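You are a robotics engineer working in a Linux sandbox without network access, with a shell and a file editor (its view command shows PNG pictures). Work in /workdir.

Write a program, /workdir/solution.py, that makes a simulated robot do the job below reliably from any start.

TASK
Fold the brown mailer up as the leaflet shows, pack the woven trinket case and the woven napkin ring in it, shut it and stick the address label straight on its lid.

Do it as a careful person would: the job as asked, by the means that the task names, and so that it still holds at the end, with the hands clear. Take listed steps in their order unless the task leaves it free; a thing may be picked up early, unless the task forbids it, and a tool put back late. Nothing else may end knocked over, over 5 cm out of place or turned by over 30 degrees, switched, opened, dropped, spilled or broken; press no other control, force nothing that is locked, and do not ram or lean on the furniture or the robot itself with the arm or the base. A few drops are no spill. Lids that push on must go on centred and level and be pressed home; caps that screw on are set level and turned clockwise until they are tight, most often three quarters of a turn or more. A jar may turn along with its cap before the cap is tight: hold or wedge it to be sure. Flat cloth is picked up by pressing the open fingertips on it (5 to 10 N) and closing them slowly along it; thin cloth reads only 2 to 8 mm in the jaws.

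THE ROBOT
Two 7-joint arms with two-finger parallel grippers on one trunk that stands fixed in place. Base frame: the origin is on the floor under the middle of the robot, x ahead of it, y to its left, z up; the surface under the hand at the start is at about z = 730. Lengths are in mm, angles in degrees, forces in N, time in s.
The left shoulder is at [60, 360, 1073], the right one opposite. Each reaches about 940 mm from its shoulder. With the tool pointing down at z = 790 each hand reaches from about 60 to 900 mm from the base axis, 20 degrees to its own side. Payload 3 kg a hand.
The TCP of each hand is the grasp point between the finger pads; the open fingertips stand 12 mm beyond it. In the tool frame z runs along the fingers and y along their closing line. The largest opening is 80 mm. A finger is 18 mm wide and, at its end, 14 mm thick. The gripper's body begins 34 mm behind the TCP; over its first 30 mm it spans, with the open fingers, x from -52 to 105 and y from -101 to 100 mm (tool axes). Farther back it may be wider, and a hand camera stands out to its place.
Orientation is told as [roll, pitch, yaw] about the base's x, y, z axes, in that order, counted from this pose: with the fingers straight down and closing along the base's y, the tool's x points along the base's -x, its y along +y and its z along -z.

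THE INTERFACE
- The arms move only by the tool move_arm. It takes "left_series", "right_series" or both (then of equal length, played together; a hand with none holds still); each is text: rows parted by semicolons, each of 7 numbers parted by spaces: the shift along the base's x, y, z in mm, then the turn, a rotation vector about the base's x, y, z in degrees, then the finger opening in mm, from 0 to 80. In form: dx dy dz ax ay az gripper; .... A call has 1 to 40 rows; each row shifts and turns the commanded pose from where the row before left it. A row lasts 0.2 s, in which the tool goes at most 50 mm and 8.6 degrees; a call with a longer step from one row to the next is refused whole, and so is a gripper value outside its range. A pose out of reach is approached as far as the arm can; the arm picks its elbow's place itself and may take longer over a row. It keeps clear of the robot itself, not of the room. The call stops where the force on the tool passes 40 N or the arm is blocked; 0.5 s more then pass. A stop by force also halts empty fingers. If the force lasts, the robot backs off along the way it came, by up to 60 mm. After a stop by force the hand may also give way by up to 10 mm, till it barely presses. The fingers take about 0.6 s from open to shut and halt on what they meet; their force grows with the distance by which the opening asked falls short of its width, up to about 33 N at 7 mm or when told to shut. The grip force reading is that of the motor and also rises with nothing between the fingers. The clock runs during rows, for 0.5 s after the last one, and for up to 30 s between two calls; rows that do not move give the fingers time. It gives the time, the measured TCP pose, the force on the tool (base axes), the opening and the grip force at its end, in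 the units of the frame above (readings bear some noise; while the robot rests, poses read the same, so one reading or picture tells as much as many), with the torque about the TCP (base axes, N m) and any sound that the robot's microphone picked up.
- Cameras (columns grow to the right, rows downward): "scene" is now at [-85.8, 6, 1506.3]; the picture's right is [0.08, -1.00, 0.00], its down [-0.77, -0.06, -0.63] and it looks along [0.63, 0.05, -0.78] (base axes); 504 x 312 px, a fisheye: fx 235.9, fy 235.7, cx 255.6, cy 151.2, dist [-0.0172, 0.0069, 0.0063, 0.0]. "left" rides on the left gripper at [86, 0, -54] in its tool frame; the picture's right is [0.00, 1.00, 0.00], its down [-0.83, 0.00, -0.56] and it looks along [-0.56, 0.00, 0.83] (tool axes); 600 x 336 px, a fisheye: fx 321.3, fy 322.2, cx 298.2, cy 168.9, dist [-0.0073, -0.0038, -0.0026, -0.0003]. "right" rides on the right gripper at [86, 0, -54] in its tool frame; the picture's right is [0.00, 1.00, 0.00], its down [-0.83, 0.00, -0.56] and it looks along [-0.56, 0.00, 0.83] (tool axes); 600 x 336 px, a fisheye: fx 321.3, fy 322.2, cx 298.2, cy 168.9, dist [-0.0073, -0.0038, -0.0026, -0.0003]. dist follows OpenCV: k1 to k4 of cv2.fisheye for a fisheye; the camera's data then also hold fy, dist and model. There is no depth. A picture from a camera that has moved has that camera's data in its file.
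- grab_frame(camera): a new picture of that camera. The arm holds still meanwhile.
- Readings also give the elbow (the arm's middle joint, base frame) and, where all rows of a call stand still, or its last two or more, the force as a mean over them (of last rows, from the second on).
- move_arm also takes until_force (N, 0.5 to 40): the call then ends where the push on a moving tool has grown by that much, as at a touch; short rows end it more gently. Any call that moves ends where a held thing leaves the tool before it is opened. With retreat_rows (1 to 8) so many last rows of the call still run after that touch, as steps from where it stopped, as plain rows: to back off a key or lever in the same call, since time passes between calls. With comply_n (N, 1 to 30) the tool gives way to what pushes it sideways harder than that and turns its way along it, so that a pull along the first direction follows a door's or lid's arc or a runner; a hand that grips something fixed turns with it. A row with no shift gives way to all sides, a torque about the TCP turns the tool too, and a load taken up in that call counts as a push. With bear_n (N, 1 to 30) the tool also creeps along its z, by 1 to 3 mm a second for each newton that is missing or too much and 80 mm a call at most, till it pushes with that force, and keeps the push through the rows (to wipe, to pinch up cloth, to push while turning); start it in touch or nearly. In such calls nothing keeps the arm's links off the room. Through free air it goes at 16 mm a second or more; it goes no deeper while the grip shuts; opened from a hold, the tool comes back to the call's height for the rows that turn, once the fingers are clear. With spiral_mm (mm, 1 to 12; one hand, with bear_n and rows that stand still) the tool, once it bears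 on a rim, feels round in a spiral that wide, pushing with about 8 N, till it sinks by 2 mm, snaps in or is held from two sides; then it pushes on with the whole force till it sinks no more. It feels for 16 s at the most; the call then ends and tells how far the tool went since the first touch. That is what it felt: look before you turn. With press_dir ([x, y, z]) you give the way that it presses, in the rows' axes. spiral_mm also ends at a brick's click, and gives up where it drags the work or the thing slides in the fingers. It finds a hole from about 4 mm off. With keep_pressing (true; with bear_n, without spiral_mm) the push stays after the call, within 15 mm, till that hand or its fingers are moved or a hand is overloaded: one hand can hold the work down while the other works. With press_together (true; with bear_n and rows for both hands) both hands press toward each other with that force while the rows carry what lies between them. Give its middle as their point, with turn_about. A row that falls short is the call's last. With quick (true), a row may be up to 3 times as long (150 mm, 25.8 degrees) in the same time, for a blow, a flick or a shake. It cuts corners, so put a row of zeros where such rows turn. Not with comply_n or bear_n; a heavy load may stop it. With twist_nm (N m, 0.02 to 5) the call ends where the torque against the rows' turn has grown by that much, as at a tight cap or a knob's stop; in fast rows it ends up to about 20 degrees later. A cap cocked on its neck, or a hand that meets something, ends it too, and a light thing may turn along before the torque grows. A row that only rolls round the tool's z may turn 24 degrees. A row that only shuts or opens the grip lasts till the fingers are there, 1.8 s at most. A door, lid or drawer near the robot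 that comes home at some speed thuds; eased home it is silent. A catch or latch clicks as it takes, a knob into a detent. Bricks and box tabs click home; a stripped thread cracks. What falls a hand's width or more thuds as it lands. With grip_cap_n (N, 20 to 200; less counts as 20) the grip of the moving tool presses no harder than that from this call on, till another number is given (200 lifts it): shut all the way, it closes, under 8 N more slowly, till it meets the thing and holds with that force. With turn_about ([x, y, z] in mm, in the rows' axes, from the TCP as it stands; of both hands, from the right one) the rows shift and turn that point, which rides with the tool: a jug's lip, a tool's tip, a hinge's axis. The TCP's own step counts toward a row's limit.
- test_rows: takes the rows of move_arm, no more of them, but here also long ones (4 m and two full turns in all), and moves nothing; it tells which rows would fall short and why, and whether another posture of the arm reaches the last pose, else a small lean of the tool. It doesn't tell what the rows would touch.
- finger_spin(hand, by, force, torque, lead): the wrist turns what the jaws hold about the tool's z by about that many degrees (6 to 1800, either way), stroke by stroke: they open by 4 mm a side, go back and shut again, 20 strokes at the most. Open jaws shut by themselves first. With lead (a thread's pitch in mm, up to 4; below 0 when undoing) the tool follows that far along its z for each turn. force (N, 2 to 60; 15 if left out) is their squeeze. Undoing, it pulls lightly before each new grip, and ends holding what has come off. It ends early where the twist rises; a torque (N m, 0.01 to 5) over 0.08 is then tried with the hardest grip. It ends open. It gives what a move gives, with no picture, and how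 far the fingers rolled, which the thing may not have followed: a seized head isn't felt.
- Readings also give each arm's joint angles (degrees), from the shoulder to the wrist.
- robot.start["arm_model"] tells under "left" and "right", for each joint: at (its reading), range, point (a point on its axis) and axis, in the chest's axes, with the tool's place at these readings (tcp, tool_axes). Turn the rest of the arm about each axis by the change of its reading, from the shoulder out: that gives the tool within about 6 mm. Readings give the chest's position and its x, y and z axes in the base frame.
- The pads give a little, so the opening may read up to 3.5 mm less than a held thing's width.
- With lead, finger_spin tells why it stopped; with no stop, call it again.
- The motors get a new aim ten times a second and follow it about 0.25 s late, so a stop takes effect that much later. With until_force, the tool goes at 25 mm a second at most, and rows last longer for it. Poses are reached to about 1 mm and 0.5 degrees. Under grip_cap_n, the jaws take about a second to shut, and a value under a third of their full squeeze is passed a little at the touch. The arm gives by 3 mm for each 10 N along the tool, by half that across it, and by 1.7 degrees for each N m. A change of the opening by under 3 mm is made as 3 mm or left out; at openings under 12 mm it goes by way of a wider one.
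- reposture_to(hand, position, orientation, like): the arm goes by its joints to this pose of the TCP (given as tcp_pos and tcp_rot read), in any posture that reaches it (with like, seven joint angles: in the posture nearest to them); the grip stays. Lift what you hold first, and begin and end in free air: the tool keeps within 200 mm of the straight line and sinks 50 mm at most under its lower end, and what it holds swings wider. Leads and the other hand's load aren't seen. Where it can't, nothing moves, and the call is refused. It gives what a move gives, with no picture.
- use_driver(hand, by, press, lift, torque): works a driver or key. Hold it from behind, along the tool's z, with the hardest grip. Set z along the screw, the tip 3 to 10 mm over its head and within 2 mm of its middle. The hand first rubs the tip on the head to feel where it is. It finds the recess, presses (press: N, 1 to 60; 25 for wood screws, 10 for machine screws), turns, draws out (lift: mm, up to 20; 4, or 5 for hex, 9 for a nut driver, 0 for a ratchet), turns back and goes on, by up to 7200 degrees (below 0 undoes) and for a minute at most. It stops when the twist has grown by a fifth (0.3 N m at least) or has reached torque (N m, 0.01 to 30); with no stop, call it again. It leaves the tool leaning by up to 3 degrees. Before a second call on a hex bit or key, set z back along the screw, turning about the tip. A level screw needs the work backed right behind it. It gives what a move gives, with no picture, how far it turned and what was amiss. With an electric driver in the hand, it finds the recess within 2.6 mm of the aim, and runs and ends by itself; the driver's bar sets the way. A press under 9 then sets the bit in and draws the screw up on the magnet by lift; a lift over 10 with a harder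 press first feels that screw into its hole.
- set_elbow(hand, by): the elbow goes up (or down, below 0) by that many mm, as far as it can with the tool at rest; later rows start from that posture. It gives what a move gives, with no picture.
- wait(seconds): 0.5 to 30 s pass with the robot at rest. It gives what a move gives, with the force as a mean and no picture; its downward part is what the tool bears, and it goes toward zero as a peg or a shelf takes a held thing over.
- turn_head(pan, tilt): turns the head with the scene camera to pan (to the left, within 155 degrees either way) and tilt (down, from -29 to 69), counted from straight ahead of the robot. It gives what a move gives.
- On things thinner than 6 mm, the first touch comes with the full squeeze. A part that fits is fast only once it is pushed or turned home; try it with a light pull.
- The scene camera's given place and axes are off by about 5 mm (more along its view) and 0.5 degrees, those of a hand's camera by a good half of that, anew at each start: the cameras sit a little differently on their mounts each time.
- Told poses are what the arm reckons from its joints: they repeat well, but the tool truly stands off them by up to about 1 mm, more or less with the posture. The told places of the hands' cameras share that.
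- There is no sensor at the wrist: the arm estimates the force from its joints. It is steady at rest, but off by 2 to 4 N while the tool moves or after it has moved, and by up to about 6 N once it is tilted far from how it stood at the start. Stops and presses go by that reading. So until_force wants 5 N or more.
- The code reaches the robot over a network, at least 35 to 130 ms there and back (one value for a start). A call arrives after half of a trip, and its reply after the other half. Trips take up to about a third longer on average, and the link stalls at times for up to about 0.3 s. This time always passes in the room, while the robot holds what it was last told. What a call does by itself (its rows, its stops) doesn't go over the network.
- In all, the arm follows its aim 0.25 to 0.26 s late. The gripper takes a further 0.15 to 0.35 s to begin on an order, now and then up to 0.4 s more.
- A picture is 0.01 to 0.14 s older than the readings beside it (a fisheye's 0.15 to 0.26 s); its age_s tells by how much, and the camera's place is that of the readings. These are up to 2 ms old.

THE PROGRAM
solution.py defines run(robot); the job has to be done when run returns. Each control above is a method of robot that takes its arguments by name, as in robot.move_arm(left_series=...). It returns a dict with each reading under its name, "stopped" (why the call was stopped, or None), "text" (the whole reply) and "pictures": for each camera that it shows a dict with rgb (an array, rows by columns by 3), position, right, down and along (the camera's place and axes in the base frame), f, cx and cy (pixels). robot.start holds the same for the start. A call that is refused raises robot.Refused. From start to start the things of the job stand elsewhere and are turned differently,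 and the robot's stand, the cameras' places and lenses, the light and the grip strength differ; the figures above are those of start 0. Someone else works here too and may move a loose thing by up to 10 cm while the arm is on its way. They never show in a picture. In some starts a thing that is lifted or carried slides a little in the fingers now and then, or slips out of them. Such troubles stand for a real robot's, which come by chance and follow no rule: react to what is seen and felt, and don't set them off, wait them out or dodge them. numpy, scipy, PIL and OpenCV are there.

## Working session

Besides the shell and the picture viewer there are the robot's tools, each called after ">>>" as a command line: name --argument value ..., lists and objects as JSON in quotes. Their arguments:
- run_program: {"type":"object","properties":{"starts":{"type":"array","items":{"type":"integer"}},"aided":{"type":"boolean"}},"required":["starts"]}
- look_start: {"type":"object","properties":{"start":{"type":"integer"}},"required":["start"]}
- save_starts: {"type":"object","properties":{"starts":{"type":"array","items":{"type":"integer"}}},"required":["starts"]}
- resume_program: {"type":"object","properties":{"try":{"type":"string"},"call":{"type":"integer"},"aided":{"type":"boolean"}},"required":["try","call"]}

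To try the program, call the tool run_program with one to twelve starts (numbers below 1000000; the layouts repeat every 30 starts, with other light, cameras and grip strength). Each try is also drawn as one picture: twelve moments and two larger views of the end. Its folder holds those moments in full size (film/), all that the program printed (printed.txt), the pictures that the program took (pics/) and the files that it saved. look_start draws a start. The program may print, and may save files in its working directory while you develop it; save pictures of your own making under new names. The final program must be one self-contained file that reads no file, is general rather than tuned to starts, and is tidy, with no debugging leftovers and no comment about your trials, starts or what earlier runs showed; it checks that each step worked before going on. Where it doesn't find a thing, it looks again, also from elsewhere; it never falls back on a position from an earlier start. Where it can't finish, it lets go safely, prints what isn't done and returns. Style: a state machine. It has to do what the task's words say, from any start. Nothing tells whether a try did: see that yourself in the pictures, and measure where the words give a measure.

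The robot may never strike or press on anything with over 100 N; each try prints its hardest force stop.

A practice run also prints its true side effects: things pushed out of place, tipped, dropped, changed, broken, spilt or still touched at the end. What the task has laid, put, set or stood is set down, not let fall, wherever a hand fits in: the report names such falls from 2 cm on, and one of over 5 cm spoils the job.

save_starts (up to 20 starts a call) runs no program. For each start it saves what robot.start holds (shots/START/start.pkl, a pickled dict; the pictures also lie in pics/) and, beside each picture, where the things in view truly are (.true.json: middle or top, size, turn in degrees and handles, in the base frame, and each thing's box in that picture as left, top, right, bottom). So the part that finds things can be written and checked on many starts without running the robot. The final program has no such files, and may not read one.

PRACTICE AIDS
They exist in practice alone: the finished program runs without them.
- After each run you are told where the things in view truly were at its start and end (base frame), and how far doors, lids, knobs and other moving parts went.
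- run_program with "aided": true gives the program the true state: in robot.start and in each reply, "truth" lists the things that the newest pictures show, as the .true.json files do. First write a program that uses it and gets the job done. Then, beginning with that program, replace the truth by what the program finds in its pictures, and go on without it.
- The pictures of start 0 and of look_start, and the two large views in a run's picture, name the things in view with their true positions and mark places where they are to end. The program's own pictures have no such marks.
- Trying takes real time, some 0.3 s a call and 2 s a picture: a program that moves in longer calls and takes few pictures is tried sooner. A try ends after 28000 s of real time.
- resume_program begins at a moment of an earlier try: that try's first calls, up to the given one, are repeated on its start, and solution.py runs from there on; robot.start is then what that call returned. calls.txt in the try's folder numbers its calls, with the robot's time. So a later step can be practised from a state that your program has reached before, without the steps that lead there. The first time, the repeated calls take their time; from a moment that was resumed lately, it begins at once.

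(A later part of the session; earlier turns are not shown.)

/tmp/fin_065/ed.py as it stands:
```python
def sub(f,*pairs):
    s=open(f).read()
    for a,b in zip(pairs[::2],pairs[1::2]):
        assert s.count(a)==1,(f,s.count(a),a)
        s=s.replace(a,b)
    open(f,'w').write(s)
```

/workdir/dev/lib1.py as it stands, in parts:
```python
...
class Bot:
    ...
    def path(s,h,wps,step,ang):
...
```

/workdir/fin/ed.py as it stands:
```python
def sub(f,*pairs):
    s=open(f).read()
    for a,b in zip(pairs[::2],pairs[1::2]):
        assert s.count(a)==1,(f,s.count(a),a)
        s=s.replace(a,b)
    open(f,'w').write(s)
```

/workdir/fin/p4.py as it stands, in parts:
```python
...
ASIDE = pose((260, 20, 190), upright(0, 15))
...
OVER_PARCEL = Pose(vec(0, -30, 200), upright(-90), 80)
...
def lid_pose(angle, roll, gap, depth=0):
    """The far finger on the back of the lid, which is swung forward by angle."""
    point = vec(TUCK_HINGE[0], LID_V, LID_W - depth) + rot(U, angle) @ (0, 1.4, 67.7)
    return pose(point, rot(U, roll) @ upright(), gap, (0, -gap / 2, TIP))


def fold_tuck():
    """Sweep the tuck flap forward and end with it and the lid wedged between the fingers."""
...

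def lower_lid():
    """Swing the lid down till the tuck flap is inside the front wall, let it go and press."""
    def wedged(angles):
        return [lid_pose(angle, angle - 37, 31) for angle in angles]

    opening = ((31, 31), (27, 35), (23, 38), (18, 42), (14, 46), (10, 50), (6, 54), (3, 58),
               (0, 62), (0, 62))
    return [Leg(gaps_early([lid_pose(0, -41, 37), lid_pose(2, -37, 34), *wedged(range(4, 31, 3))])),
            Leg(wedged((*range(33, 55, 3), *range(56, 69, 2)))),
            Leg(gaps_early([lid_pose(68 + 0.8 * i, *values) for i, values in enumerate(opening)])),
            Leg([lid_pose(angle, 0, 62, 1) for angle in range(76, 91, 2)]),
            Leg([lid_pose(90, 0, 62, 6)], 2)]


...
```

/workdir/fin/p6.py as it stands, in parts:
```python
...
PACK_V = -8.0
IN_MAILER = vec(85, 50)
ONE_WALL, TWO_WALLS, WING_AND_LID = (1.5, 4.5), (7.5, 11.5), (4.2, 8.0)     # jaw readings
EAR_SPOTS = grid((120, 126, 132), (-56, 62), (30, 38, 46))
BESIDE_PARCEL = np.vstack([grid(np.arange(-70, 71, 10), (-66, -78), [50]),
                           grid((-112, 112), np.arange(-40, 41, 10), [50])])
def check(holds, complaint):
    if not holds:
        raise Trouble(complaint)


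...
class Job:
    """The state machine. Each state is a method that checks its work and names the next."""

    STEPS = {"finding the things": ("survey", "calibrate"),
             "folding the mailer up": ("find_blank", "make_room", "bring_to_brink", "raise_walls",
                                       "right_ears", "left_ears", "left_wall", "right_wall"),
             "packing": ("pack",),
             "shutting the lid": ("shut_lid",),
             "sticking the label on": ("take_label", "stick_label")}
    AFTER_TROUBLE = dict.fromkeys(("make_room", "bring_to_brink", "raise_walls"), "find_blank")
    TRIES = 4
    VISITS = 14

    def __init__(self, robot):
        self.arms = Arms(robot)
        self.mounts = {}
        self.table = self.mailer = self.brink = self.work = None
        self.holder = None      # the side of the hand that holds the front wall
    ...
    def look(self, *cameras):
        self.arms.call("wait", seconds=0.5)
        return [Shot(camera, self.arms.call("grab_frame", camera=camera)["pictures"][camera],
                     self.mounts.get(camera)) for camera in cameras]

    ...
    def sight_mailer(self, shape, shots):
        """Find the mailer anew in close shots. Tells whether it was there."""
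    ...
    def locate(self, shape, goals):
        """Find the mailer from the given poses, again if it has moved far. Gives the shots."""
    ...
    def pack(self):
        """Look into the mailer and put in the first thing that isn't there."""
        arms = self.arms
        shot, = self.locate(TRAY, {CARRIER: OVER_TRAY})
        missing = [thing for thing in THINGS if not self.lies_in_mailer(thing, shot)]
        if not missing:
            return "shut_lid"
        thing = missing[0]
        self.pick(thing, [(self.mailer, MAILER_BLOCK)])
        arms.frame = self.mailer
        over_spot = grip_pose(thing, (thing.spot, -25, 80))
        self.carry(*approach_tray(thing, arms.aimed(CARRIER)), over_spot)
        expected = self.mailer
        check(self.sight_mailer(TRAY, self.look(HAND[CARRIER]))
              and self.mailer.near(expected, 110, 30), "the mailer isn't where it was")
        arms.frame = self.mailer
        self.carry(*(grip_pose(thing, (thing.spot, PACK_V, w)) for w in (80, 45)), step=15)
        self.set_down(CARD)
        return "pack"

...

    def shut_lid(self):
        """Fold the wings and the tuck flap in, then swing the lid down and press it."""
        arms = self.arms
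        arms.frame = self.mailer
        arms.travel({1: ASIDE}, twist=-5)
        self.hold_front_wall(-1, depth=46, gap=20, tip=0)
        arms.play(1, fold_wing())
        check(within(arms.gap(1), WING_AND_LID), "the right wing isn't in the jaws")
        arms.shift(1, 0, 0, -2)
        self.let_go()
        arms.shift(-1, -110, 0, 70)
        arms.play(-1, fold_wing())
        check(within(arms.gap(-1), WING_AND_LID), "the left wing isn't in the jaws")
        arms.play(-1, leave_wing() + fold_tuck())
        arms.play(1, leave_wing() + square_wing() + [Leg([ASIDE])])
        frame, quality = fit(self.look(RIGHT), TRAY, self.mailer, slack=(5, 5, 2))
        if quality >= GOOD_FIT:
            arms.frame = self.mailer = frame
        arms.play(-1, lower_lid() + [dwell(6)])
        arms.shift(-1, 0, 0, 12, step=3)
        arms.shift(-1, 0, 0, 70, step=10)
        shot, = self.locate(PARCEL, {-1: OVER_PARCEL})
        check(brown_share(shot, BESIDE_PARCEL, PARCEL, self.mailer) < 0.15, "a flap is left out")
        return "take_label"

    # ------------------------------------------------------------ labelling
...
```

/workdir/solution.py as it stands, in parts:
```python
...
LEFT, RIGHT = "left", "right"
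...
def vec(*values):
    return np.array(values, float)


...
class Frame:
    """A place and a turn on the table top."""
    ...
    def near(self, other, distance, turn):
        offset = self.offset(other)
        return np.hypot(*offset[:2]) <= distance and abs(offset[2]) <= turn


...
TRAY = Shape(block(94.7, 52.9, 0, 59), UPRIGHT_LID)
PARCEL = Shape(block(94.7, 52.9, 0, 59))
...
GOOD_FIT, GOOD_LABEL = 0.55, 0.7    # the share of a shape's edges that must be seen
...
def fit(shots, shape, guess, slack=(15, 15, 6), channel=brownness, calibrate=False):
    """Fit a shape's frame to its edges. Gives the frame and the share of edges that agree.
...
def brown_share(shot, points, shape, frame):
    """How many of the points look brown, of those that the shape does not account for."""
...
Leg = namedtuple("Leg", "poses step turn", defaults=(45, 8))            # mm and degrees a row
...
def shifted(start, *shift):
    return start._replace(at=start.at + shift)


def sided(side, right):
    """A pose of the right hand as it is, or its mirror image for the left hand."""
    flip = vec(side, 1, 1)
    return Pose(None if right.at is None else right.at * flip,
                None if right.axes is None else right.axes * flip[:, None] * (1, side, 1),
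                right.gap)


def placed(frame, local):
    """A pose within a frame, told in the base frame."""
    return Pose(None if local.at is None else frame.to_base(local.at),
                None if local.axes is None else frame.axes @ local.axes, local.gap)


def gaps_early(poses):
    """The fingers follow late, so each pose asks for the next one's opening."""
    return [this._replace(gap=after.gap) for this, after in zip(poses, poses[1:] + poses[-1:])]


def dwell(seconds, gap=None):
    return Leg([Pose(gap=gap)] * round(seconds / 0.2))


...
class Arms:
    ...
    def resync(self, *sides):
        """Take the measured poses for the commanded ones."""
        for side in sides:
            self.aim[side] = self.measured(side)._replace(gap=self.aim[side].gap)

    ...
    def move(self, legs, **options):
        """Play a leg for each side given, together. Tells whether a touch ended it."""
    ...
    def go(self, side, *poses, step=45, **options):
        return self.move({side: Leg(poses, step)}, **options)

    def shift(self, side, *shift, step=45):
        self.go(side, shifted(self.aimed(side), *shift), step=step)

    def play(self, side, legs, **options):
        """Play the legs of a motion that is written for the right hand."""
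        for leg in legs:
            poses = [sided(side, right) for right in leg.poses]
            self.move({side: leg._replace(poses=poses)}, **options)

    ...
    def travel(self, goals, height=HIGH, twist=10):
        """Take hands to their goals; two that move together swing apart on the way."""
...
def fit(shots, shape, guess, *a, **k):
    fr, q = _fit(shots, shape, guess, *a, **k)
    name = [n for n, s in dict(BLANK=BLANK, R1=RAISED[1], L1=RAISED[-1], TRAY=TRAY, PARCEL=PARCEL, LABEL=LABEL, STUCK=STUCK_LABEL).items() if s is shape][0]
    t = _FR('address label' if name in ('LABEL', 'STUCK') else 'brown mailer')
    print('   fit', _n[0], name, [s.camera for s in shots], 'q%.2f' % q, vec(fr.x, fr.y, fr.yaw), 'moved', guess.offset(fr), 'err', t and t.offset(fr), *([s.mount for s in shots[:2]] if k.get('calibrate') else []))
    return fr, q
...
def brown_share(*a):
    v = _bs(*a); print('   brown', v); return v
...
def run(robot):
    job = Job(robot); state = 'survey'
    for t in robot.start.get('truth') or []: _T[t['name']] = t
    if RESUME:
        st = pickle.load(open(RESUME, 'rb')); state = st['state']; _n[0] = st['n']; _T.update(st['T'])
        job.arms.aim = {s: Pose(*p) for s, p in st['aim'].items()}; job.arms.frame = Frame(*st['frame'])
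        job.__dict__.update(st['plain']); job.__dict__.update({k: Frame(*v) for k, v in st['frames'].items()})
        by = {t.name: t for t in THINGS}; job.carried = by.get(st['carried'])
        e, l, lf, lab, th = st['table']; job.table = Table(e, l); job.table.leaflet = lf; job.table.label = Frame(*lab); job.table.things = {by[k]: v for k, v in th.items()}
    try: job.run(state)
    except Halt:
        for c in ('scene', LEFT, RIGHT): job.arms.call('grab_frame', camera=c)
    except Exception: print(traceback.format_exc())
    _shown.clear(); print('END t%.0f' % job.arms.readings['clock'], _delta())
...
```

>>> resume_program --try "075_start0" --call 315 --aided true

```text
start 0: the program ran to its end; ended at 532 s after 17 calls; force stops 0; side effects: order box lid is still touched; order box flap is still touched; picture: runs/079_start0/film.png
truly, at the start (base frame, mm): brown mailer middle [410.0, -30.0, 731.0], turned -84.0 degrees; woven trinket case middle [421.0, 275.0, 741.0], turned -167.0 degrees; brown mailer inside top [414.0, -30.0, 733.0], turned -84.0 degrees; woven napkin ring middle [534.0, 216.0, 740.0], turned 26.0 degrees; address label middle [689.0, -242.0, 805.0], turned -92.0 degrees; label feeder middle [732.0, -243.0, 767.0], turned -92.0 degrees; brown mailer right lid wing middle [578.0, -116.0, 731.0], turned to 0.0 degrees (shut 90.0, open 0.0); brown mailer right back ear middle [499.0, -134.0, 731.0], turned to 0.0 degrees (shut 90.0, open 0.0); brown mailer right inner wall middle [429.0, -214.0, 731.0], turned to -0.0 degrees (shut 90.0, open 0.0); brown mailer right wall top middle [425.0, -183.0, 731.0], turned to -0.0 degrees (shut 90.0, open 0.0); brown mailer right outer wall middle [422.0, -152.0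, 731.0], turned to -0.0 degrees (shut 90.0, open 0.0); brown mailer lid middle [567.0, -14.0, 731.0], turned to -0.0 degrees (shut 90.0, open 0.0); brown mailer tuck flap middle [642.0, -6.0, 731.0], turned to -0.0 degrees (shut 90.0, open 0.0); brown mailer back wall middle [489.0, -22.0, 731.0], turned to -0.0 degrees (shut 90.0, open 0.0); brown mailer right front ear middle [343.0, -150.0, 731.0], turned to -0.0 degrees (shut 90.0, open 0.0); brown mailer left lid wing middle [557.0, 88.0, 731.0], turned to 0.0 degrees (shut 90.0, open 0.0)
truly, at the end (base frame, mm): brown mailer middle [452.0, 0.0, 731.0], turned -90.0 degrees; woven trinket case middle [443.0, 28.0, 744.0], turned -166.0 degrees; brown mailer inside top [456.0, 0.0, 733.0], turned -90.0 degrees; woven napkin ring middle [444.0, -46.0, 743.0], turned 25.0 degrees; address label middle [689.0, -242.0, 805.0], turned -92.0 degrees; brown mailer tuck flap middle [457.0, 0.0, 861.0], turned to 129.1 degrees (shut 90.0, open 0.0); brown mailer lid middle [486.0, 0.0, 836.0], turned to 17.6 degrees (shut 90.0, open 0.0); brown mailer left lid wing middle [466.0, 81.0, 829.0], turned to 91.4 degrees (shut 90.0, open 0.0); brown mailer right lid wing middle [467.0, -80.0, 829.0], turned to 95.0 degrees (shut 90.0, open 0.0); brown mailer back wall middle [503.0, 0.0, 760.0], turned to 91.4 degrees (shut 90.0, open 0.0); brown mailer left wall top middle [452.0, 90.0, 789.0], turned to 88.5 degrees (shut 90.0, open 0.0); brown mailer front wall middle [401.0, 0.0, 760.0], turned to 89.9 degrees (shut 90.0, open 0.0); brown mailer right wall top middle [452.0, -90.0, 789.0], turned to 90.4 degrees (shut 90.0, open 0.0); brown mailer left inner wall middle [452.0, 86.0, 761.0], turned to 90.7 degrees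 (shut 90.0, open 0.0); brown mailer left outer wall middle [452.0, 93.0, 760.0], turned to 89.5 degrees (shut 90.0, open 0.0); brown mailer right inner wall middle [452.0, -86.0, 761.0], turned to 88.9 degrees (shut 90.0, open 0.0)
truly, parts that move: brown mailer right lid wing turns from 90 (shut) to 0 (open) degrees: 0 at the start, 0 to 172 on the way, 95 at the end; brown mailer right back ear turns from 90 (shut) to 0 (open) degrees: 0 at the start, 0 to 148 on the way, 89.4 at the end; brown mailer right inner wall turns from 90 (shut) to 0 (open) degrees: -0 at the start, -0 to 110.4 on the way, 88.9 at the end; brown mailer right wall top turns from 90 (shut) to 0 (open) degrees: -0 at the start, -0 to 98.5 on the way, 90.4 at the end; brown mailer right outer wall turns from 90 (shut) to 0 (open) degrees: -0 at the start, -0 to 90.4 on the way, 89.5 at the end; brown mailer lid turns from 90 (shut) to 0 (open) degrees: -0 at the start, -1.4 to 17.6 on the way, 17.6 at the end; brown mailer tuck flap turns from 90 (shut) to 0 (open) degrees: -0 at the start, -0 to 132.1 on the way, 129.1 at the end; brown mailer back wall turns from 90 (shut) to 0 (open) degrees: -0 at the start, -0 to 138.7 on the way, 91.4 at the end
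```

```bash
cd /workdir/fin && ./L 079 50 170 | sed "s/[()']//g"; ls ../runs/079_start0/pics | tr '\n' ' '
```

```text
02:22:31
#### 079_start0
285 pic right label[689,-242,805,-92,0] mailer[456,0,731,-89,0] back=90 front=90 LbackEar=89 LfrontEar=89 Linner=91 Lwing=92 Louter=90 Ltop=88 RbackEar=89 RfrontEar=89 Ri
      grip 2.9 [back, 90.0, Lwing, 91.5, lid, 1.9, Rwing, 95.0, tuck, 104.5] [456.0, 0.0, 731.0]
286 t526 probe l[-11,38,138] g22.3 F[0,1,2] | mailer[452,0,732,-90,0] tuck=132 ring[444,-45,744,25,0] case[443,29,744,-166,0] !! stopped in row 2 left hand: the held th
287 t527 probe l[-11,39,138] g31.3 F[-2,-1,5] | tuck=121 
      grip 1.7 [back, 90.0, Lwing, 91.5, lid, 0.7, Rwing, 95.0, tuck, 121.1] [453.0, 0.0, 732.0]
289 t528 probe l[-10,34,135] g31.0 F[0,2,3] | lid=4 tuck=127 
      grip 1.6 [back, 90.0, Lwing, 91.5, lid, 3.7, Rwing, 95.0, tuck, 126.8] [453.0, 0.0, 731.0]
291 t529 probe l[-10,26,133] g31.0 F[0,2,2] |  
292 pic right tuck=124
      grip 1.4 [back, 90.3, Lwing, 91.5, lid, 5.7, Rwing, 95.0, tuck, 124.5] [453.0, 0.0, 731.0]
293 t530 probe l[-10,18,129] g31.3 F[-1,4,0] | lid=10 
      grip 2.2 [back, 91.3, Lwing, 91.4, lid, 10.0, Rwing, 95.0, tuck, 126.0] [453.0, 0.0, 731.0]
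295 t531 probe l[-10,11,126] g31.3 F[0,3,4] | lid=15 tuck=128 
      grip 1.5 [back, 91.4, Lwing, 91.4, lid, 15.0, Rwing, 95.0, tuck, 127.7] [452.0, 0.0, 731.0]
297 t532 probe l[-10,8,123] g31.0 F[0,4,4] | lid=18 
      grip 1.6 [back, 91.4, Lwing, 91.4, lid, 17.6, Rwing, 95.0, tuck, 129.2] [452.0, 0.0, 731.0]
END t532 label[689,-242,805,-92,0] mailer[452,0,731,-90,0] back=91 front=90 LbackEar=90 LfrontEar=89 Linner=91 Lwing=91 Louter=90 Ltop=88 lid=18 RbackEar=89 RfrontEar=89 
360_right.json 360_right.png 361_right.json 361_right.png 364_right.json 364_right.png 366_right.json 366_right.png 368_right.json 368_right.png 370_right.json 370_right.png 372_right.json 372_right.png 374_right.json 374_right.png 375_scene.json 375_scene.png 376_left.json 376_left.png 377_right.json 377_right.png 
```

```bash
cd /workdir/fin && cat > /tmp/e1.py <<'E'
from ed import sub
sub('p4.py',
'''def lower_lid():
    """Swing the lid down till the tuck flap is inside the front wall, let it go and press."""
    def wedged(angles):
        return [lid_pose(angle, angle - 37, 31) for angle in angles]

    opening = ((31, 31), (27, 35), (23, 38), (18, 42), (14, 46), (10, 50), (6, 54), (3, 58),
               (0, 62), (0, 62))
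    return [Leg(gaps_early([lid_pose(0, -41, 37), lid_pose(2, -37, 34), *wedged(range(4, 31, 3))])),
            Leg(wedged((*range(33, 55, 3), *range(56, 69, 2)))),
            Leg(gaps_early([lid_pose(68 + 0.8 * i, *values) for i, values in enumerate(opening)])),
            Leg([lid_pose(angle, 0, 62, 1) for angle in range(76, 91, 2)]),
            Leg([lid_pose(90, 0, 62, 6)], 2)]
''','''def wedge_upright_lid():
    return [Leg([lid_pose(0, -41, 34), lid_pose(2, -37, 31), *[lid_pose(4, -33, 31)] * 3])]


def wedge_leaning_lid():
    """Come down astride a lid that has sprung half open, and fold its tuck flap in again."""
    start = lid_pose(55, 0, 80)
    closing = zip((3, 6, 9, 12, 15, 18, 18, 18), (70, 60, 52, 45, 39, 34, 31, 31))
    return [Leg([shifted(start, 0, 30, 110), shifted(start, 0, 30, 50)]),
            Leg([lid_pose(35, 0, 80), start], 4),
            Leg([lid_pose(55, *values) for values in closing for _ in range(2)])]


def swing_lid(first, last):
    """Slowly, for the mailer slides along if the crease is hurried."""
    return [Leg([lid_pose(angle, angle - 37, 31) for angle in np.linspace(first, last, 7)], 3)]


def tuck_lid_in():
    """Bring the tuck flap inside the front wall, let it go and press the lid home."""
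    opening = ((31, 31), (27, 35), (23, 38), (18, 42), (14, 46), (10, 50), (6, 54), (3, 58),
               (0, 62), (0, 62))
    return [*swing_lid(55, 68),
            Leg(gaps_early([lid_pose(68 + 0.8 * i, *values) for i, values in enumerate(opening)])),
            Leg([lid_pose(angle, 0, 62, 1) for angle in range(76, 91, 2)]),
            Leg([lid_pose(90, 0, 62, 6)], 2),
            dwell(6)]
''')
sub('p6.py',
'''    def shut_lid(self):
        """Fold the wings and the tuck flap in, then swing the lid down and press it."""
''','''    def follow_tray(self):
        """The right hand watches from aside how the mailer slides."""
        frame, quality = fit(self.look(RIGHT), TRAY, self.mailer, slack=(5, 8, 2))
        if quality >= GOOD_FIT and not frame.near(self.mailer, 2, 1.5):
            self.arms.frame = self.mailer = frame

    def fold_lid(self):
        """Fold the wings and the tuck flap in, and swing the lid half way down."""
''',
'''        frame, quality = fit(self.look(RIGHT), TRAY, self.mailer, slack=(5, 5, 2))
        if quality >= GOOD_FIT:
            arms.frame = self.mailer = frame
        arms.play(-1, lower_lid() + [dwell(6)])
        arms.shift(-1, 0, 0, 12, step=3)
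        arms.shift(-1, 0, 0, 70, step=10)
        shot, = self.locate(PARCEL, {-1: OVER_PARCEL})
        check(brown_share(shot, BESIDE_PARCEL, PARCEL, self.mailer) < 0.15, "a flap is left out")
        return "take_label"
''','''        self.follow_tray()
        arms.play(-1, wedge_upright_lid())
        for first, last in ((4, 13), (13, 22), (22, 32), (32, 43), (43, 55)):
            self.follow_tray()
            arms.play(-1, swing_lid(first, last))
        return "shut_lid"

    def shut_lid(self):
        arms = self.arms
        self.follow_tray()
        arms.play(-1, tuck_lid_in())
        arms.shift(-1, 0, 0, 12, step=3)
        arms.shift(-1, 0, 0, 70, step=10)
        arms.travel({-1: OVER_PARCEL})
        shots = self.look(LEFT)
        frame, quality = fit(shots, PARCEL, self.mailer)
        check(quality >= SHUT_FIT and brown_share(*shots, BESIDE_PARCEL, PARCEL, frame) < 0.15,
              "the lid doesn't lie shut")
        self.mailer = frame
        return "take_label"

    def retake_lid(self):
        self.arms.frame = self.mailer
        self.arms.travel({-1: sided(-1, ASIDE), 1: ASIDE})
        if not self.sight_mailer(TRAY, self.look(LEFT, RIGHT)):
            self.locate(PARCEL, {-1: OVER_PARCEL})
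        self.arms.frame = self.mailer
        self.arms.play(-1, wedge_leaning_lid())
        return "shut_lid"
''',
'"shutting the lid": ("shut_lid",),','"shutting the lid": ("fold_lid", "shut_lid", "retake_lid"),',
'''        if not missing:
            return "shut_lid"''','''        if not missing:
            return "fold_lid"''',
'''    AFTER_TROUBLE = dict.fromkeys(("make_room", "bring_to_brink", "raise_walls"), "find_blank")''',
'''    AFTER_TROUBLE = {"make_room": "find_blank", "bring_to_brink": "find_blank",
                     "raise_walls": "find_blank", "shut_lid": "retake_lid"}''',
'IN_MAILER = vec(85, 50)\n','IN_MAILER = vec(85, 50)\nSHUT_FIT = 0.7              # a lid that gapes leaves fewer of the box\'s edges in place\n')
E
PYTHONPATH=. python3 /tmp/e1.py; grep -h "PARCEL ..left" ../runs/075_start{10,17,23,29}/log.txt ../runs/070_start24/log.txt | cut -c1-120; ./mk take_label 0 075_start0/state_284.pkl && sed -i "s/state = st\['state'\]/state = 'fold_lid'/" ../solution.py && cat >> ../solution.py <<'E'
def probe(self):
    arms=self.arms; side=-1
    k=int(os.path.basename(os.getcwd())[:3])
    old=Frame(452.2,0.8,-89.2)
    arms.aim[side]=placed(old,sided(side,fold_tuck()[-1].poses[-1]))
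    arms.resync(1); arms.aim[1]=arms.aim[1]._replace(gap=50)
    self.follow_tray()
    arms.play(-1, wedge_upright_lid())
    for first, last in ((4, 13), (13, 22), (22, 32), (32, 43), (43, 55)):
        self.follow_tray()
        arms.play(-1, swing_lid(first, last))
    if k==81:
        # spoil: let the tuck flap out, press the lid down on it, leave
        arms.go(-1, lid_pose(55,0,70), step=4); arms.go(-1,*[lid_pose(a,0,70) for a in range(58,83,3)]); arms.move({-1:dwell(4)})
        arms.shift(-1,0,0,90,step=10)
        arms.travel({-1: OVER_PARCEL}); shots=self.look(LEFT); frame,q=fit(shots,PARCEL,self.mailer); brown_share(*shots,BESIDE_PARCEL,PARCEL,frame)
        return 'retake_lid'
    return 'shut_lid'
Job.fold_lid=probe
E
```

```text
   fit 332 PARCEL ['left'] q0.73 [493.7 154.8 -87.9] moved [-1.2 -2.9  0.8] err [-1.8 -0.2  0.1]
   fit 349 PARCEL ['left'] q0.78 [494.  154.8 -88. ] moved [ 0.1  0.3 -0.1] err [-1.8  0.  -0. ]
   fit 378 PARCEL ['left'] q0.73 [494.1 154.1 -87.9] moved [0.6 0.2 0.1] err [-2.1 -0.8  0.1]
   fit 332 PARCEL ['left'] q0.72 [466.4 154.  -88.8] moved [-1.9 -4.8  0.2] err [-1.  -1.6  0.2]
   fit 349 PARCEL ['left'] q0.73 [466.7 154.  -88.8] moved [ 0.   0.3 -0.1] err [-1.  -1.3  0.2]
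   fit 378 PARCEL ['left'] q0.73 [466.3 153.3 -88.8] moved [ 0.7 -0.4  0. ] err [-1.3 -1.6  0.2]
   fit 300 PARCEL ['left'] q0.74 [502.6 213.1 -90.1] moved [ 0.3 -2.   0.3] err [-0.1  2.6 -0.1]
   fit 317 PARCEL ['left'] q0.73 [502.7 213.  -90. ] moved [0.1 0.1 0.1] err [ 0.   2.7 -0. ]
   fit 348 PARCEL ['left'] q0.73 [504.  212.3 -90.1] moved [ 0.7  1.2 -0.1] err [-0.3  3.  -0.1]
   fit 341 PARCEL ['left'] q0.74 [499.2 220.7 -89.4] moved [-2.8 -1.4  0.1] err [ 2.4  1.2 -0.4]
   fit 358 PARCEL ['left'] q0.75 [499.1 220.8 -89.4] moved [-0.2 -0.1 -0.1] err [ 2.2  1.1 -0.4]
   fit 387 PARCEL ['left'] q0.75 [496.8 220.5 -89.4] moved [ 0.3 -2.4  0. ] err [ 1.5  0.7 -0.4]
   fit 309 PARCEL ['left'] q0.73 [592.7  53.4 -89.9] moved [-2.6 -2.9  0.1] err [-1.4 -0.3  0.1]
   fit 323 PARCEL ['left'] q0.71 [592.5  53.5 -90. ] moved [-0.1 -0.2 -0.1] err [-1.5 -0.5 -0. ]
   fit 343 PARCEL ['left'] q0.72 [594.2  52.4 -89.9] moved [1.1 1.7 0.1] err [-1.4 -0.8  0.1]
```

>>> resume_program --try "075_start0" --call 315 --aided true

```text
start 0: the program ran to its end; ended at 574 s after 35 calls; force stops 0; side effects: none; picture: runs/080_start0/film.png
truly, at the start (base frame, mm): brown mailer middle [410.0, -30.0, 731.0], turned -84.0 degrees; woven trinket case middle [421.0, 275.0, 741.0], turned -167.0 degrees; brown mailer inside top [414.0, -30.0, 733.0], turned -84.0 degrees; woven napkin ring middle [534.0, 216.0, 740.0], turned 26.0 degrees; address label middle [689.0, -242.0, 805.0], turned -92.0 degrees; label feeder middle [732.0, -243.0, 767.0], turned -92.0 degrees; brown mailer right lid wing middle [578.0, -116.0, 731.0], turned to 0.0 degrees (shut 90.0, open 0.0); brown mailer right back ear middle [499.0, -134.0, 731.0], turned to 0.0 degrees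 (shut 90.0, open 0.0); brown mailer right inner wall middle [429.0, -214.0, 731.0], turned to -0.0 degrees (shut 90.0, open 0.0); brown mailer right wall top middle [425.0, -183.0, 731.0], turned to -0.0 degrees (shut 90.0, open 0.0); brown mailer right outer wall middle [422.0, -152.0, 731.0], turned to -0.0 degrees (shut 90.0, open 0.0); brown mailer lid middle [567.0, -14.0, 731.0], turned to -0.0 degrees (shut 90.0, open 0.0); brown mailer tuck flap middle [642.0, -6.0, 731.0], turned to -0.0 degrees (shut 90.0, open 0.0); brown mailer back wall middle [489.0, -22.0, 731.0], turned to -0.0 degrees (shut 90.0, open 0.0); brown mailer right front ear middle [343.0, -150.0, 731.0], turned to -0.0 degrees (shut 90.0, open 0.0); brown mailer left lid wing middle [557.0, 88.0, 731.0], turned to 0.0 degrees (shut 90.0, open 0.0)
truly, at the end (base frame, mm): address label middle [689.0, -242.0, 805.0], turned -92.0 degrees; brown mailer lid middle [451.0, 1.0, 786.0], turned to 91.5 degrees (shut 90.0, open 0.0); brown mailer left wall top middle [451.0, 91.0, 789.0], turned to 88.5 degrees (shut 90.0, open 0.0); brown mailer right wall top middle [451.0, -90.0, 789.0], turned to 90.3 degrees (shut 90.0, open 0.0); brown mailer front wall middle [399.0, 1.0, 760.0], turned to 89.3 degrees (shut 90.0, open 0.0); brown mailer tuck flap middle [402.0, 1.0, 759.0], turned to 88.1 degrees (shut 90.0, open 0.0); brown mailer right lid wing middle [452.0, -80.0, 766.0], turned to 95.0 degrees (shut 90.0, open 0.0); brown mailer left lid wing middle [452.0, 82.0, 766.0], turned to 91.4 degrees (shut 90.0, open 0.0); brown mailer back wall middle [502.0, 1.0, 760.0], turned to 91.2 degrees (shut 90.0, open 0.0); brown mailer left inner wall middle [451.0, 87.0, 761.0], turned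 to 90.8 degrees (shut 90.0, open 0.0); brown mailer right inner wall middle [451.0, -86.0, 761.0], turned to 88.9 degrees (shut 90.0, open 0.0); brown mailer left outer wall middle [451.0, 94.0, 760.0], turned to 89.5 degrees (shut 90.0, open 0.0); brown mailer right outer wall middle [451.0, -93.0, 760.0], turned to 89.5 degrees (shut 90.0, open 0.0); label feeder middle [732.0, -243.0, 767.0], turned -92.0 degrees
truly, parts that move: brown mailer right lid wing turns from 90 (shut) to 0 (open) degrees: 0 at the start, 0 to 95 on the way, 95 at the end; brown mailer right back ear turns from 90 (shut) to 0 (open) degrees: 0 at the start, 0 to 0 on the way, 0 at the end; brown mailer right inner wall turns from 90 (shut) to 0 (open) degrees: -0 at the start, -0 to 88.9 on the way, 88.9 at the end; brown mailer right wall top turns from 90 (shut) to 0 (open) degrees: -0 at the start, -0 to 90.4 on the way, 90.3 at the end; brown mailer right outer wall turns from 90 (shut) to 0 (open) degrees: -0 at the start, -0 to 89.5 on the way, 89.5 at the end; brown mailer lid turns from 90 (shut) to 0 (open) degrees: -0 at the start, -0 to 91.5 on the way, 91.5 at the end; brown mailer tuck flap turns from 90 (shut) to 0 (open) degrees: -0 at the start, -0 to 131.8 on the way, 88.1 at the end; brown mailer back wall turns from 90 (shut) to 0 (open) degrees: -0 at the start, -0 to 91.4 on the way, 91.2 at the end
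```

>>> resume_program --try "075_start0" --call 315 --aided true

```text
start 0: the program ran to its end; ended at 607 s after 71 calls; force stops 1, the hardest at 40 N; side effects: none; picture: runs/081_start0/film.png
truly, at the start (base frame, mm): brown mailer middle [410.0, -30.0, 731.0], turned -84.0 degrees; woven trinket case middle [421.0, 275.0, 741.0], turned -167.0 degrees; brown mailer inside top [414.0, -30.0, 733.0], turned -84.0 degrees; woven napkin ring middle [534.0, 216.0, 740.0], turned 26.0 degrees; address label middle [689.0, -242.0, 805.0], turned -92.0 degrees; label feeder middle [732.0, -243.0, 767.0], turned -92.0 degrees; brown mailer right lid wing middle [578.0, -116.0, 731.0], turned to 0.0 degrees (shut 90.0, open 0.0); brown mailer right back ear middle [499.0, -134.0, 731.0], turned to 0.0 degrees (shut 90.0, open 0.0); brown mailer right inner wall middle [429.0, -214.0, 731.0], turned to -0.0 degrees (shut 90.0, open 0.0); brown mailer right wall top middle [425.0, -183.0, 731.0], turned to -0.0 degrees (shut 90.0, open 0.0); brown mailer right outer wall middle [422.0, -152.0, 731.0], turned to -0.0 degrees (shut 90.0, open 0.0); brown mailer lid middle [567.0, -14.0, 731.0], turned to -0.0 degrees (shut 90.0, open 0.0); brown mailer tuck flap middle [642.0, -6.0, 731.0], turned to -0.0 degrees (shut 90.0, open 0.0); brown mailer back wall middle [489.0, -22.0, 731.0], turned to -0.0 degrees (shut 90.0, open 0.0); brown mailer right front ear middle [343.0, -150.0, 731.0], turned to -0.0 degrees (shut 90.0, open 0.0); brown mailer left lid wing middle [557.0, 88.0, 731.0], turned to 0.0 degrees (shut 90.0, open 0.0)
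truly, at the end (base frame, mm): brown mailer middle [475.0, -14.0, 731.0], turned 40.0 degrees; woven trinket case middle [438.0, -17.0, 744.0], turned -36.0 degrees; brown mailer inside top [473.0, -11.0, 733.0], turned 40.0 degrees; woven napkin ring middle [502.0, 28.0, 743.0], turned 154.0 degrees; address label middle [689.0, -242.0, 805.0], turned -92.0 degrees; brown mailer tuck flap middle [479.0, -18.0, 889.0], turned to 57.5 degrees (shut 90.0, open 0.0); brown mailer lid middle [453.0, 13.0, 836.0], turned to 18.8 degrees (shut 90.0, open 0.0); brown mailer left lid wing middle [403.0, -55.0, 829.0], turned to 91.3 degrees (shut 90.0, open 0.0); brown mailer left wall top middle [407.0, -72.0, 789.0], turned to 88.2 degrees (shut 90.0, open 0.0); brown mailer right lid wing middle [527.0, 49.0, 829.0], turned to 95.0 degrees (shut 90.0, open 0.0); brown mailer left back ear middle [388.0, -50.0, 758.0], turned to 89.4 degrees (shut 90.0, open 0.0); brown mailer back wall middle [442.0, 25.0, 760.0], turned to 90.2 degrees (shut 90.0, open 0.0); brown mailer left outer wall middle [404.0, -75.0, 760.0], turned to 89.5 degrees (shut 90.0, open 0.0); brown mailer right wall top middle [544.0, 44.0, 789.0], turned to 90.2 degrees (shut 90.0, open 0.0); brown mailer front wall middle [509.0, -53.0, 760.0], turned to 90.5 degrees (shut 90.0, open 0.0); brown mailer right inner wall middle [542.0, 42.0, 761.0], turned to 89.1 degrees (shut 90.0, open 0.0)
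truly, parts that move: brown mailer right lid wing turns from 90 (shut) to 0 (open) degrees: 0 at the start, 0 to 95 on the way, 95 at the end; brown mailer right back ear turns from 90 (shut) to 0 (open) degrees: 0 at the start, 0 to 0 on the way, 0 at the end; brown mailer right inner wall turns from 90 (shut) to 0 (open) degrees: -0 at the start, -0 to 89.1 on the way, 89.1 at the end; brown mailer right wall top turns from 90 (shut) to 0 (open) degrees: -0 at the start, -0 to 90.4 on the way, 90.2 at the end; brown mailer right outer wall turns from 90 (shut) to 0 (open) degrees: -0 at the start, -0 to -0 on the way, -0 at the end; brown mailer lid turns from 90 (shut) to 0 (open) degrees: -0 at the start, -1.3 to 48.4 on the way, 18.8 at the end; brown mailer tuck flap turns from 90 (shut) to 0 (open) degrees: -0 at the start, -0 to 136.6 on the way, 57.5 at the end; brown mailer back wall turns from 90 (shut) to 0 (open) degrees: -0 at the start, -0 to 91.4 on the way, 90.2 at the end
```

```bash
cd /workdir/fin && ./L 080 50 170 | sed "s/ring\[.*//"; ./L 081 45 170 | sed "s/ring\[.*//"
```

```text
02:37:02
#### 080_start0
286 pic right label[689,-242,805,-92,0] mailer[456,0,731,-89,0] back=90 front=90 LbackEar=89 LfrontEar=89 Linner=91 Lwing=92 Louter=90 Ltop=88 RbackEar=89 RfrontEar=89 Ri
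   fit 286 TRAY ['right'] q0.89 [458.4   1.1 -89.8] moved [-0.3  6.3 -0.6] err [-1.1  2.5 -0.8]
287 t528 probe l[-10,38,138] g32.8 F[-1,2,4] | tuck=117 !! stopped in row 3 (left hand): the held thing left the tool; the commanded pose is now the measured one 
288 t529 probe l[-10,38,135] g32.8 F[-2,1,5] | lid=3 tuck=125 
   fit 290 TRAY ['right'] q0.88 [458.5   0.9 -89.8] moved [0.2 0.1 0. ] err [-0.9  1.5 -0.8]
291 t533 probe l[-10,26,131] g30.6 F[0,4,2] | lid=6 
   fit 293 TRAY ['right'] q0.84 [457.2   0.9 -89.9] moved [ 0.2 -1.3 -0.1] err [-0.9  2.2  0.1]
294 t536 probe l[-10,16,126] g30.2 F[-2,3,4] | lid=14 tuck=130 
   fit 296 TRAY ['right'] q0.86 [456.9   0.9 -90. ] moved [ 0.2 -1.6 -0.2] err [-0.9  1.9 -0. ]
297 t539 probe l[-10,4,118] g30.2 F[-1,3,3] | lid=24 
   fit 299 TRAY ['right'] q0.84 [456.1   1.1 -90.1] moved [ 0.  -2.3 -0.3] err [-1.1  2.1 -0.1]
300 t542 probe l[-10,-7,108] g30.2 F[0,1,4] | mailer[453,0,731,-90,0] lid=36 
   fit 302 TRAY ['right'] q0.79 [454.6   0.8 -90.1] moved [ 0.3 -1.5  0. ] err [-0.8  1.6 -0.1]
303 t546 probe l[-10,-16,95] g30.6 F[2,0,5] | lid=49 
== shut_lid call 303 t546 cpu1 [ 41  18  -1 139 -49  15  -3] [   5   -7    5  151   26   37 -102]
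   fit 305 TRAY ['right'] q0.75 [454.6   1.  -89.9] moved [ 0.1 -1.5  0.2] err [-1.   1.6  0.1]
306 t551 shut_lid l[-10,-22,77] g30.6 F[-1,1,4] | lid=65 
307 t554 shut_lid l[-10,-42,76] g62.3 F[-1,-1,2] | lid=72 tuck=103 
308 t556 shut_lid l[-10,-45,59] g62.3 F[-1,0,5] | lid=89 tuck=90 
309 t557 shut_lid l[-10,-45,57] g61.9 F[-4,-3,13] |  
310 t564 shut_lid l[-10,-45,57] g61.9 F[-4,-2,13] |  
311 t565 shut_lid l[-10,-45,64] g62.3 F[0,1,-2] |  
312 t568 shut_lid l[-10,-45,134] g62.3 F[0,0,-2] |  
313 t572 shut_lid l[1,-29,186] g79.9 F[-1,1,0] |  
314 t573 untwist l[0,-30,188] g79.9 F[-1,2,0] |  
   fit 316 PARCEL ['left'] q0.72 [449.3   2.1 -90.1] moved [-1.  -6.9 -0. ] err [-1.1 -1.7 -0.1]
   brown 0.0
END t574 label[689,-242,805,-92,0] mailer[451,1,731,-90,0] back=91 front=89 LbackEar=89 LfrontEar=89 Linner=91 Lwing=91 Louter=90 Ltop=88 lid=92 RbackEar=89 RfrontEar=89 
02:37:02
#### 081_start0
306 t555 withdraw l[8,-42,104] g79.6 F[0,1,1] | mailer[422,-5,737,66,6] lid=29 
307 t558 withdraw l[9,-44,222] g79.6 F[-2,2,-2] | mailer[475,-14,731,40,0] lid=19 tuck=58 
308 t559 withdraw r[263,21,190] g65.2 F[0,-2,3] |  
309 t560 withdraw r[262,21,228] g65.2 F[1,-2,0] |  
   fit 311 TRAY ['right'] q0.04 [452.9   2.5 -90. ] moved [ 0.4 -0.8 -0.1] err [  -6.3   26.9 -130. ]
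312 t563 probe l[7,-46,219] g31.3 F[-1,3,0] |  
   fit 314 TRAY ['right'] q0.04 [454.    2.7 -89.9] moved [0.3 0.3 0. ] err [  -5.4   26.3 -129.9]
315 t566 probe l[7,-57,217] g31.3 F[-1,2,0] |  
   fit 317 TRAY ['right'] q0.05 [451.8   2.4 -90. ] moved [ 0.6 -1.8 -0.1] err [  -7.2   27.4 -130. ]
318 t570 probe l[7,-68,213] g31.3 F[-1,2,0] |  
   fit 320 TRAY ['right'] q0.05 [452.5   3.7 -90.1] moved [-0.8 -1.2 -0.2] err [  -5.8   28.1 -130.1]
321 t573 probe l[7,-80,206] g31.3 F[-1,1,0] |  
   fit 323 TRAY ['right'] q0.04 [455.2   3.1 -89.7] moved [-0.1  1.5  0.2] err [  -4.2   25.8 -129.7]
324 t576 probe l[7,-90,198] g31.3 F[0,2,-1] |  
   fit 326 TRAY ['right'] q0.05 [452.6   4.  -90.1] moved [-1.  -1.1 -0.2] err [  -5.6   28.2 -130.1]
327 t580 probe l[7,-100,185] g31.3 F[-2,2,-1] |  
328 t581 probe l[7,-99,185] g70.6 F[-1,1,0] |  !! left hand out of reach, approached as far as the arm can: row 1 (row 1: joint 1, 7 at its end (1 is at the shoulder); sh
fold_lid: out of reach, approached as far as the arm can: row 1 (row 1: joint 1, 7 at its end (1 is at the shoulder); short by 2.0 mm and 5.0
329 t582 withdraw l[7,-99,185] g79.9 F[-1,1,0] |  
330 t584 withdraw l[7,-97,233] g79.9 F[-2,1,-1] |  
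331 t585 withdraw r[262,21,228] g79.9 F[0,0,2] |  
332 t586 withdraw r[262,21,228] g79.9 F[0,0,2] |  
   fit 334 TRAY ['right'] q0.04 [452.1   4.  -90. ] moved [-1.1 -1.6 -0.1] err [  -5.9   28.5 -130. ]
335 t588 probe l[6,-95,232] g30.6 F[-1,0,-1] |  !! left hand out of reach, approached as far as the arm can: row 3 (row 3: joint 1, 7 at its end (1 is at the shoulder); s
   fit 337 TRAY ['right'] q0.05 [452.4   3.5 -90.1] moved [-0.5 -1.3 -0.2] err [  -6.1   27.9 -130.1]
338 t593 probe l[-5,-68,229] g30.6 F[0,2,0] |  !! left hand out of reach, approached as far as the arm can: row 16 (row 16: joint 2, 7 at its end (1 is at the shoulder); 
339 t594 probe l[-5,-68,229] g30.6 F[0,2,0] |  !! left hand out of reach, approached as far as the arm can: row 1 (row 1: joint 2, 7 at its end (1 is at the shoulder); sh
fold_lid: out of reach, approached as far as the arm can: row 1 (row 1: joint 2, 7 at its end (1 is at the shoulder); short by 7.0 mm and 8.0
340 t595 withdraw l[-5,-68,229] g45.7 F[0,2,0] |  
341 t596 withdraw l[-5,-68,232] g45.7 F[0,2,-1] |  
342 t596 withdraw r[262,21,228] g79.9 F[1,-2,2] |  
343 t597 withdraw r[262,21,228] g79.9 F[0,-2,2] |  
   fit 345 TRAY ['right'] q0.05 [455.3   2.  -89.7] moved [1.  1.6 0.2] err [  -4.8   24.9 -129.7]
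346 t600 probe l[-5,-68,232] g33.8 F[0,2,-1] |  !! left hand out of reach, approached as far as the arm can: row 1 (row 1: the arm would meet the robot's body; short by 3
   fit 348 TRAY ['right'] q0.06 [453.4   4.5 -90.1] moved [-1.5 -0.3 -0.1] err [  -4.7   28.1 -130.1]
349 t602 probe l[-5,-68,232] g30.6 F[0,2,-1] |  !! left hand out of reach, approached as far as the arm can: row 1 (row 1: joint 2, 7 at its end (1 is at the shoulder); s
350 t603 probe l[-5,-68,232] g30.6 F[0,2,-1] |  !! left hand out of reach, approached as far as the arm can: row 1 (row 1: joint 2, 7 at its end (1 is at the shoulder); s
fold_lid: out of reach, approached as far as the arm can: row 1 (row 1: joint 2, 7 at its end (1 is at the shoulder); short by 8.0 mm and 8.0
351 t604 withdraw l[-5,-68,232] g45.7 F[0,2,-1] |  
352 t605 withdraw l[-5,-68,232] g45.7 F[0,2,-1] |  
353 t605 withdraw r[262,21,228] g79.9 F[0,-2,2] |  
354 t606 withdraw r[262,21,228] g79.9 F[1,-2,2] |  
355 t607 rest l[-8,385,232] g45.7 F[0,1,0] r[259,475,253] g79.9 F[0,-2,0] |  !! left hand out of reach, approached as far as the arm can: row 1 (row 1: the arm would meet
Not done: shutting the lid, sticking the label on
END t607 label[689,-242,805,-92,0] mailer[475,-14,731,40,0] back=90 front=90 LbackEar=89 LfrontEar=89 Linner=91 Lwing=91 Louter=90 Ltop=88 lid=19 RbackEar=89 RfrontEar=89
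```

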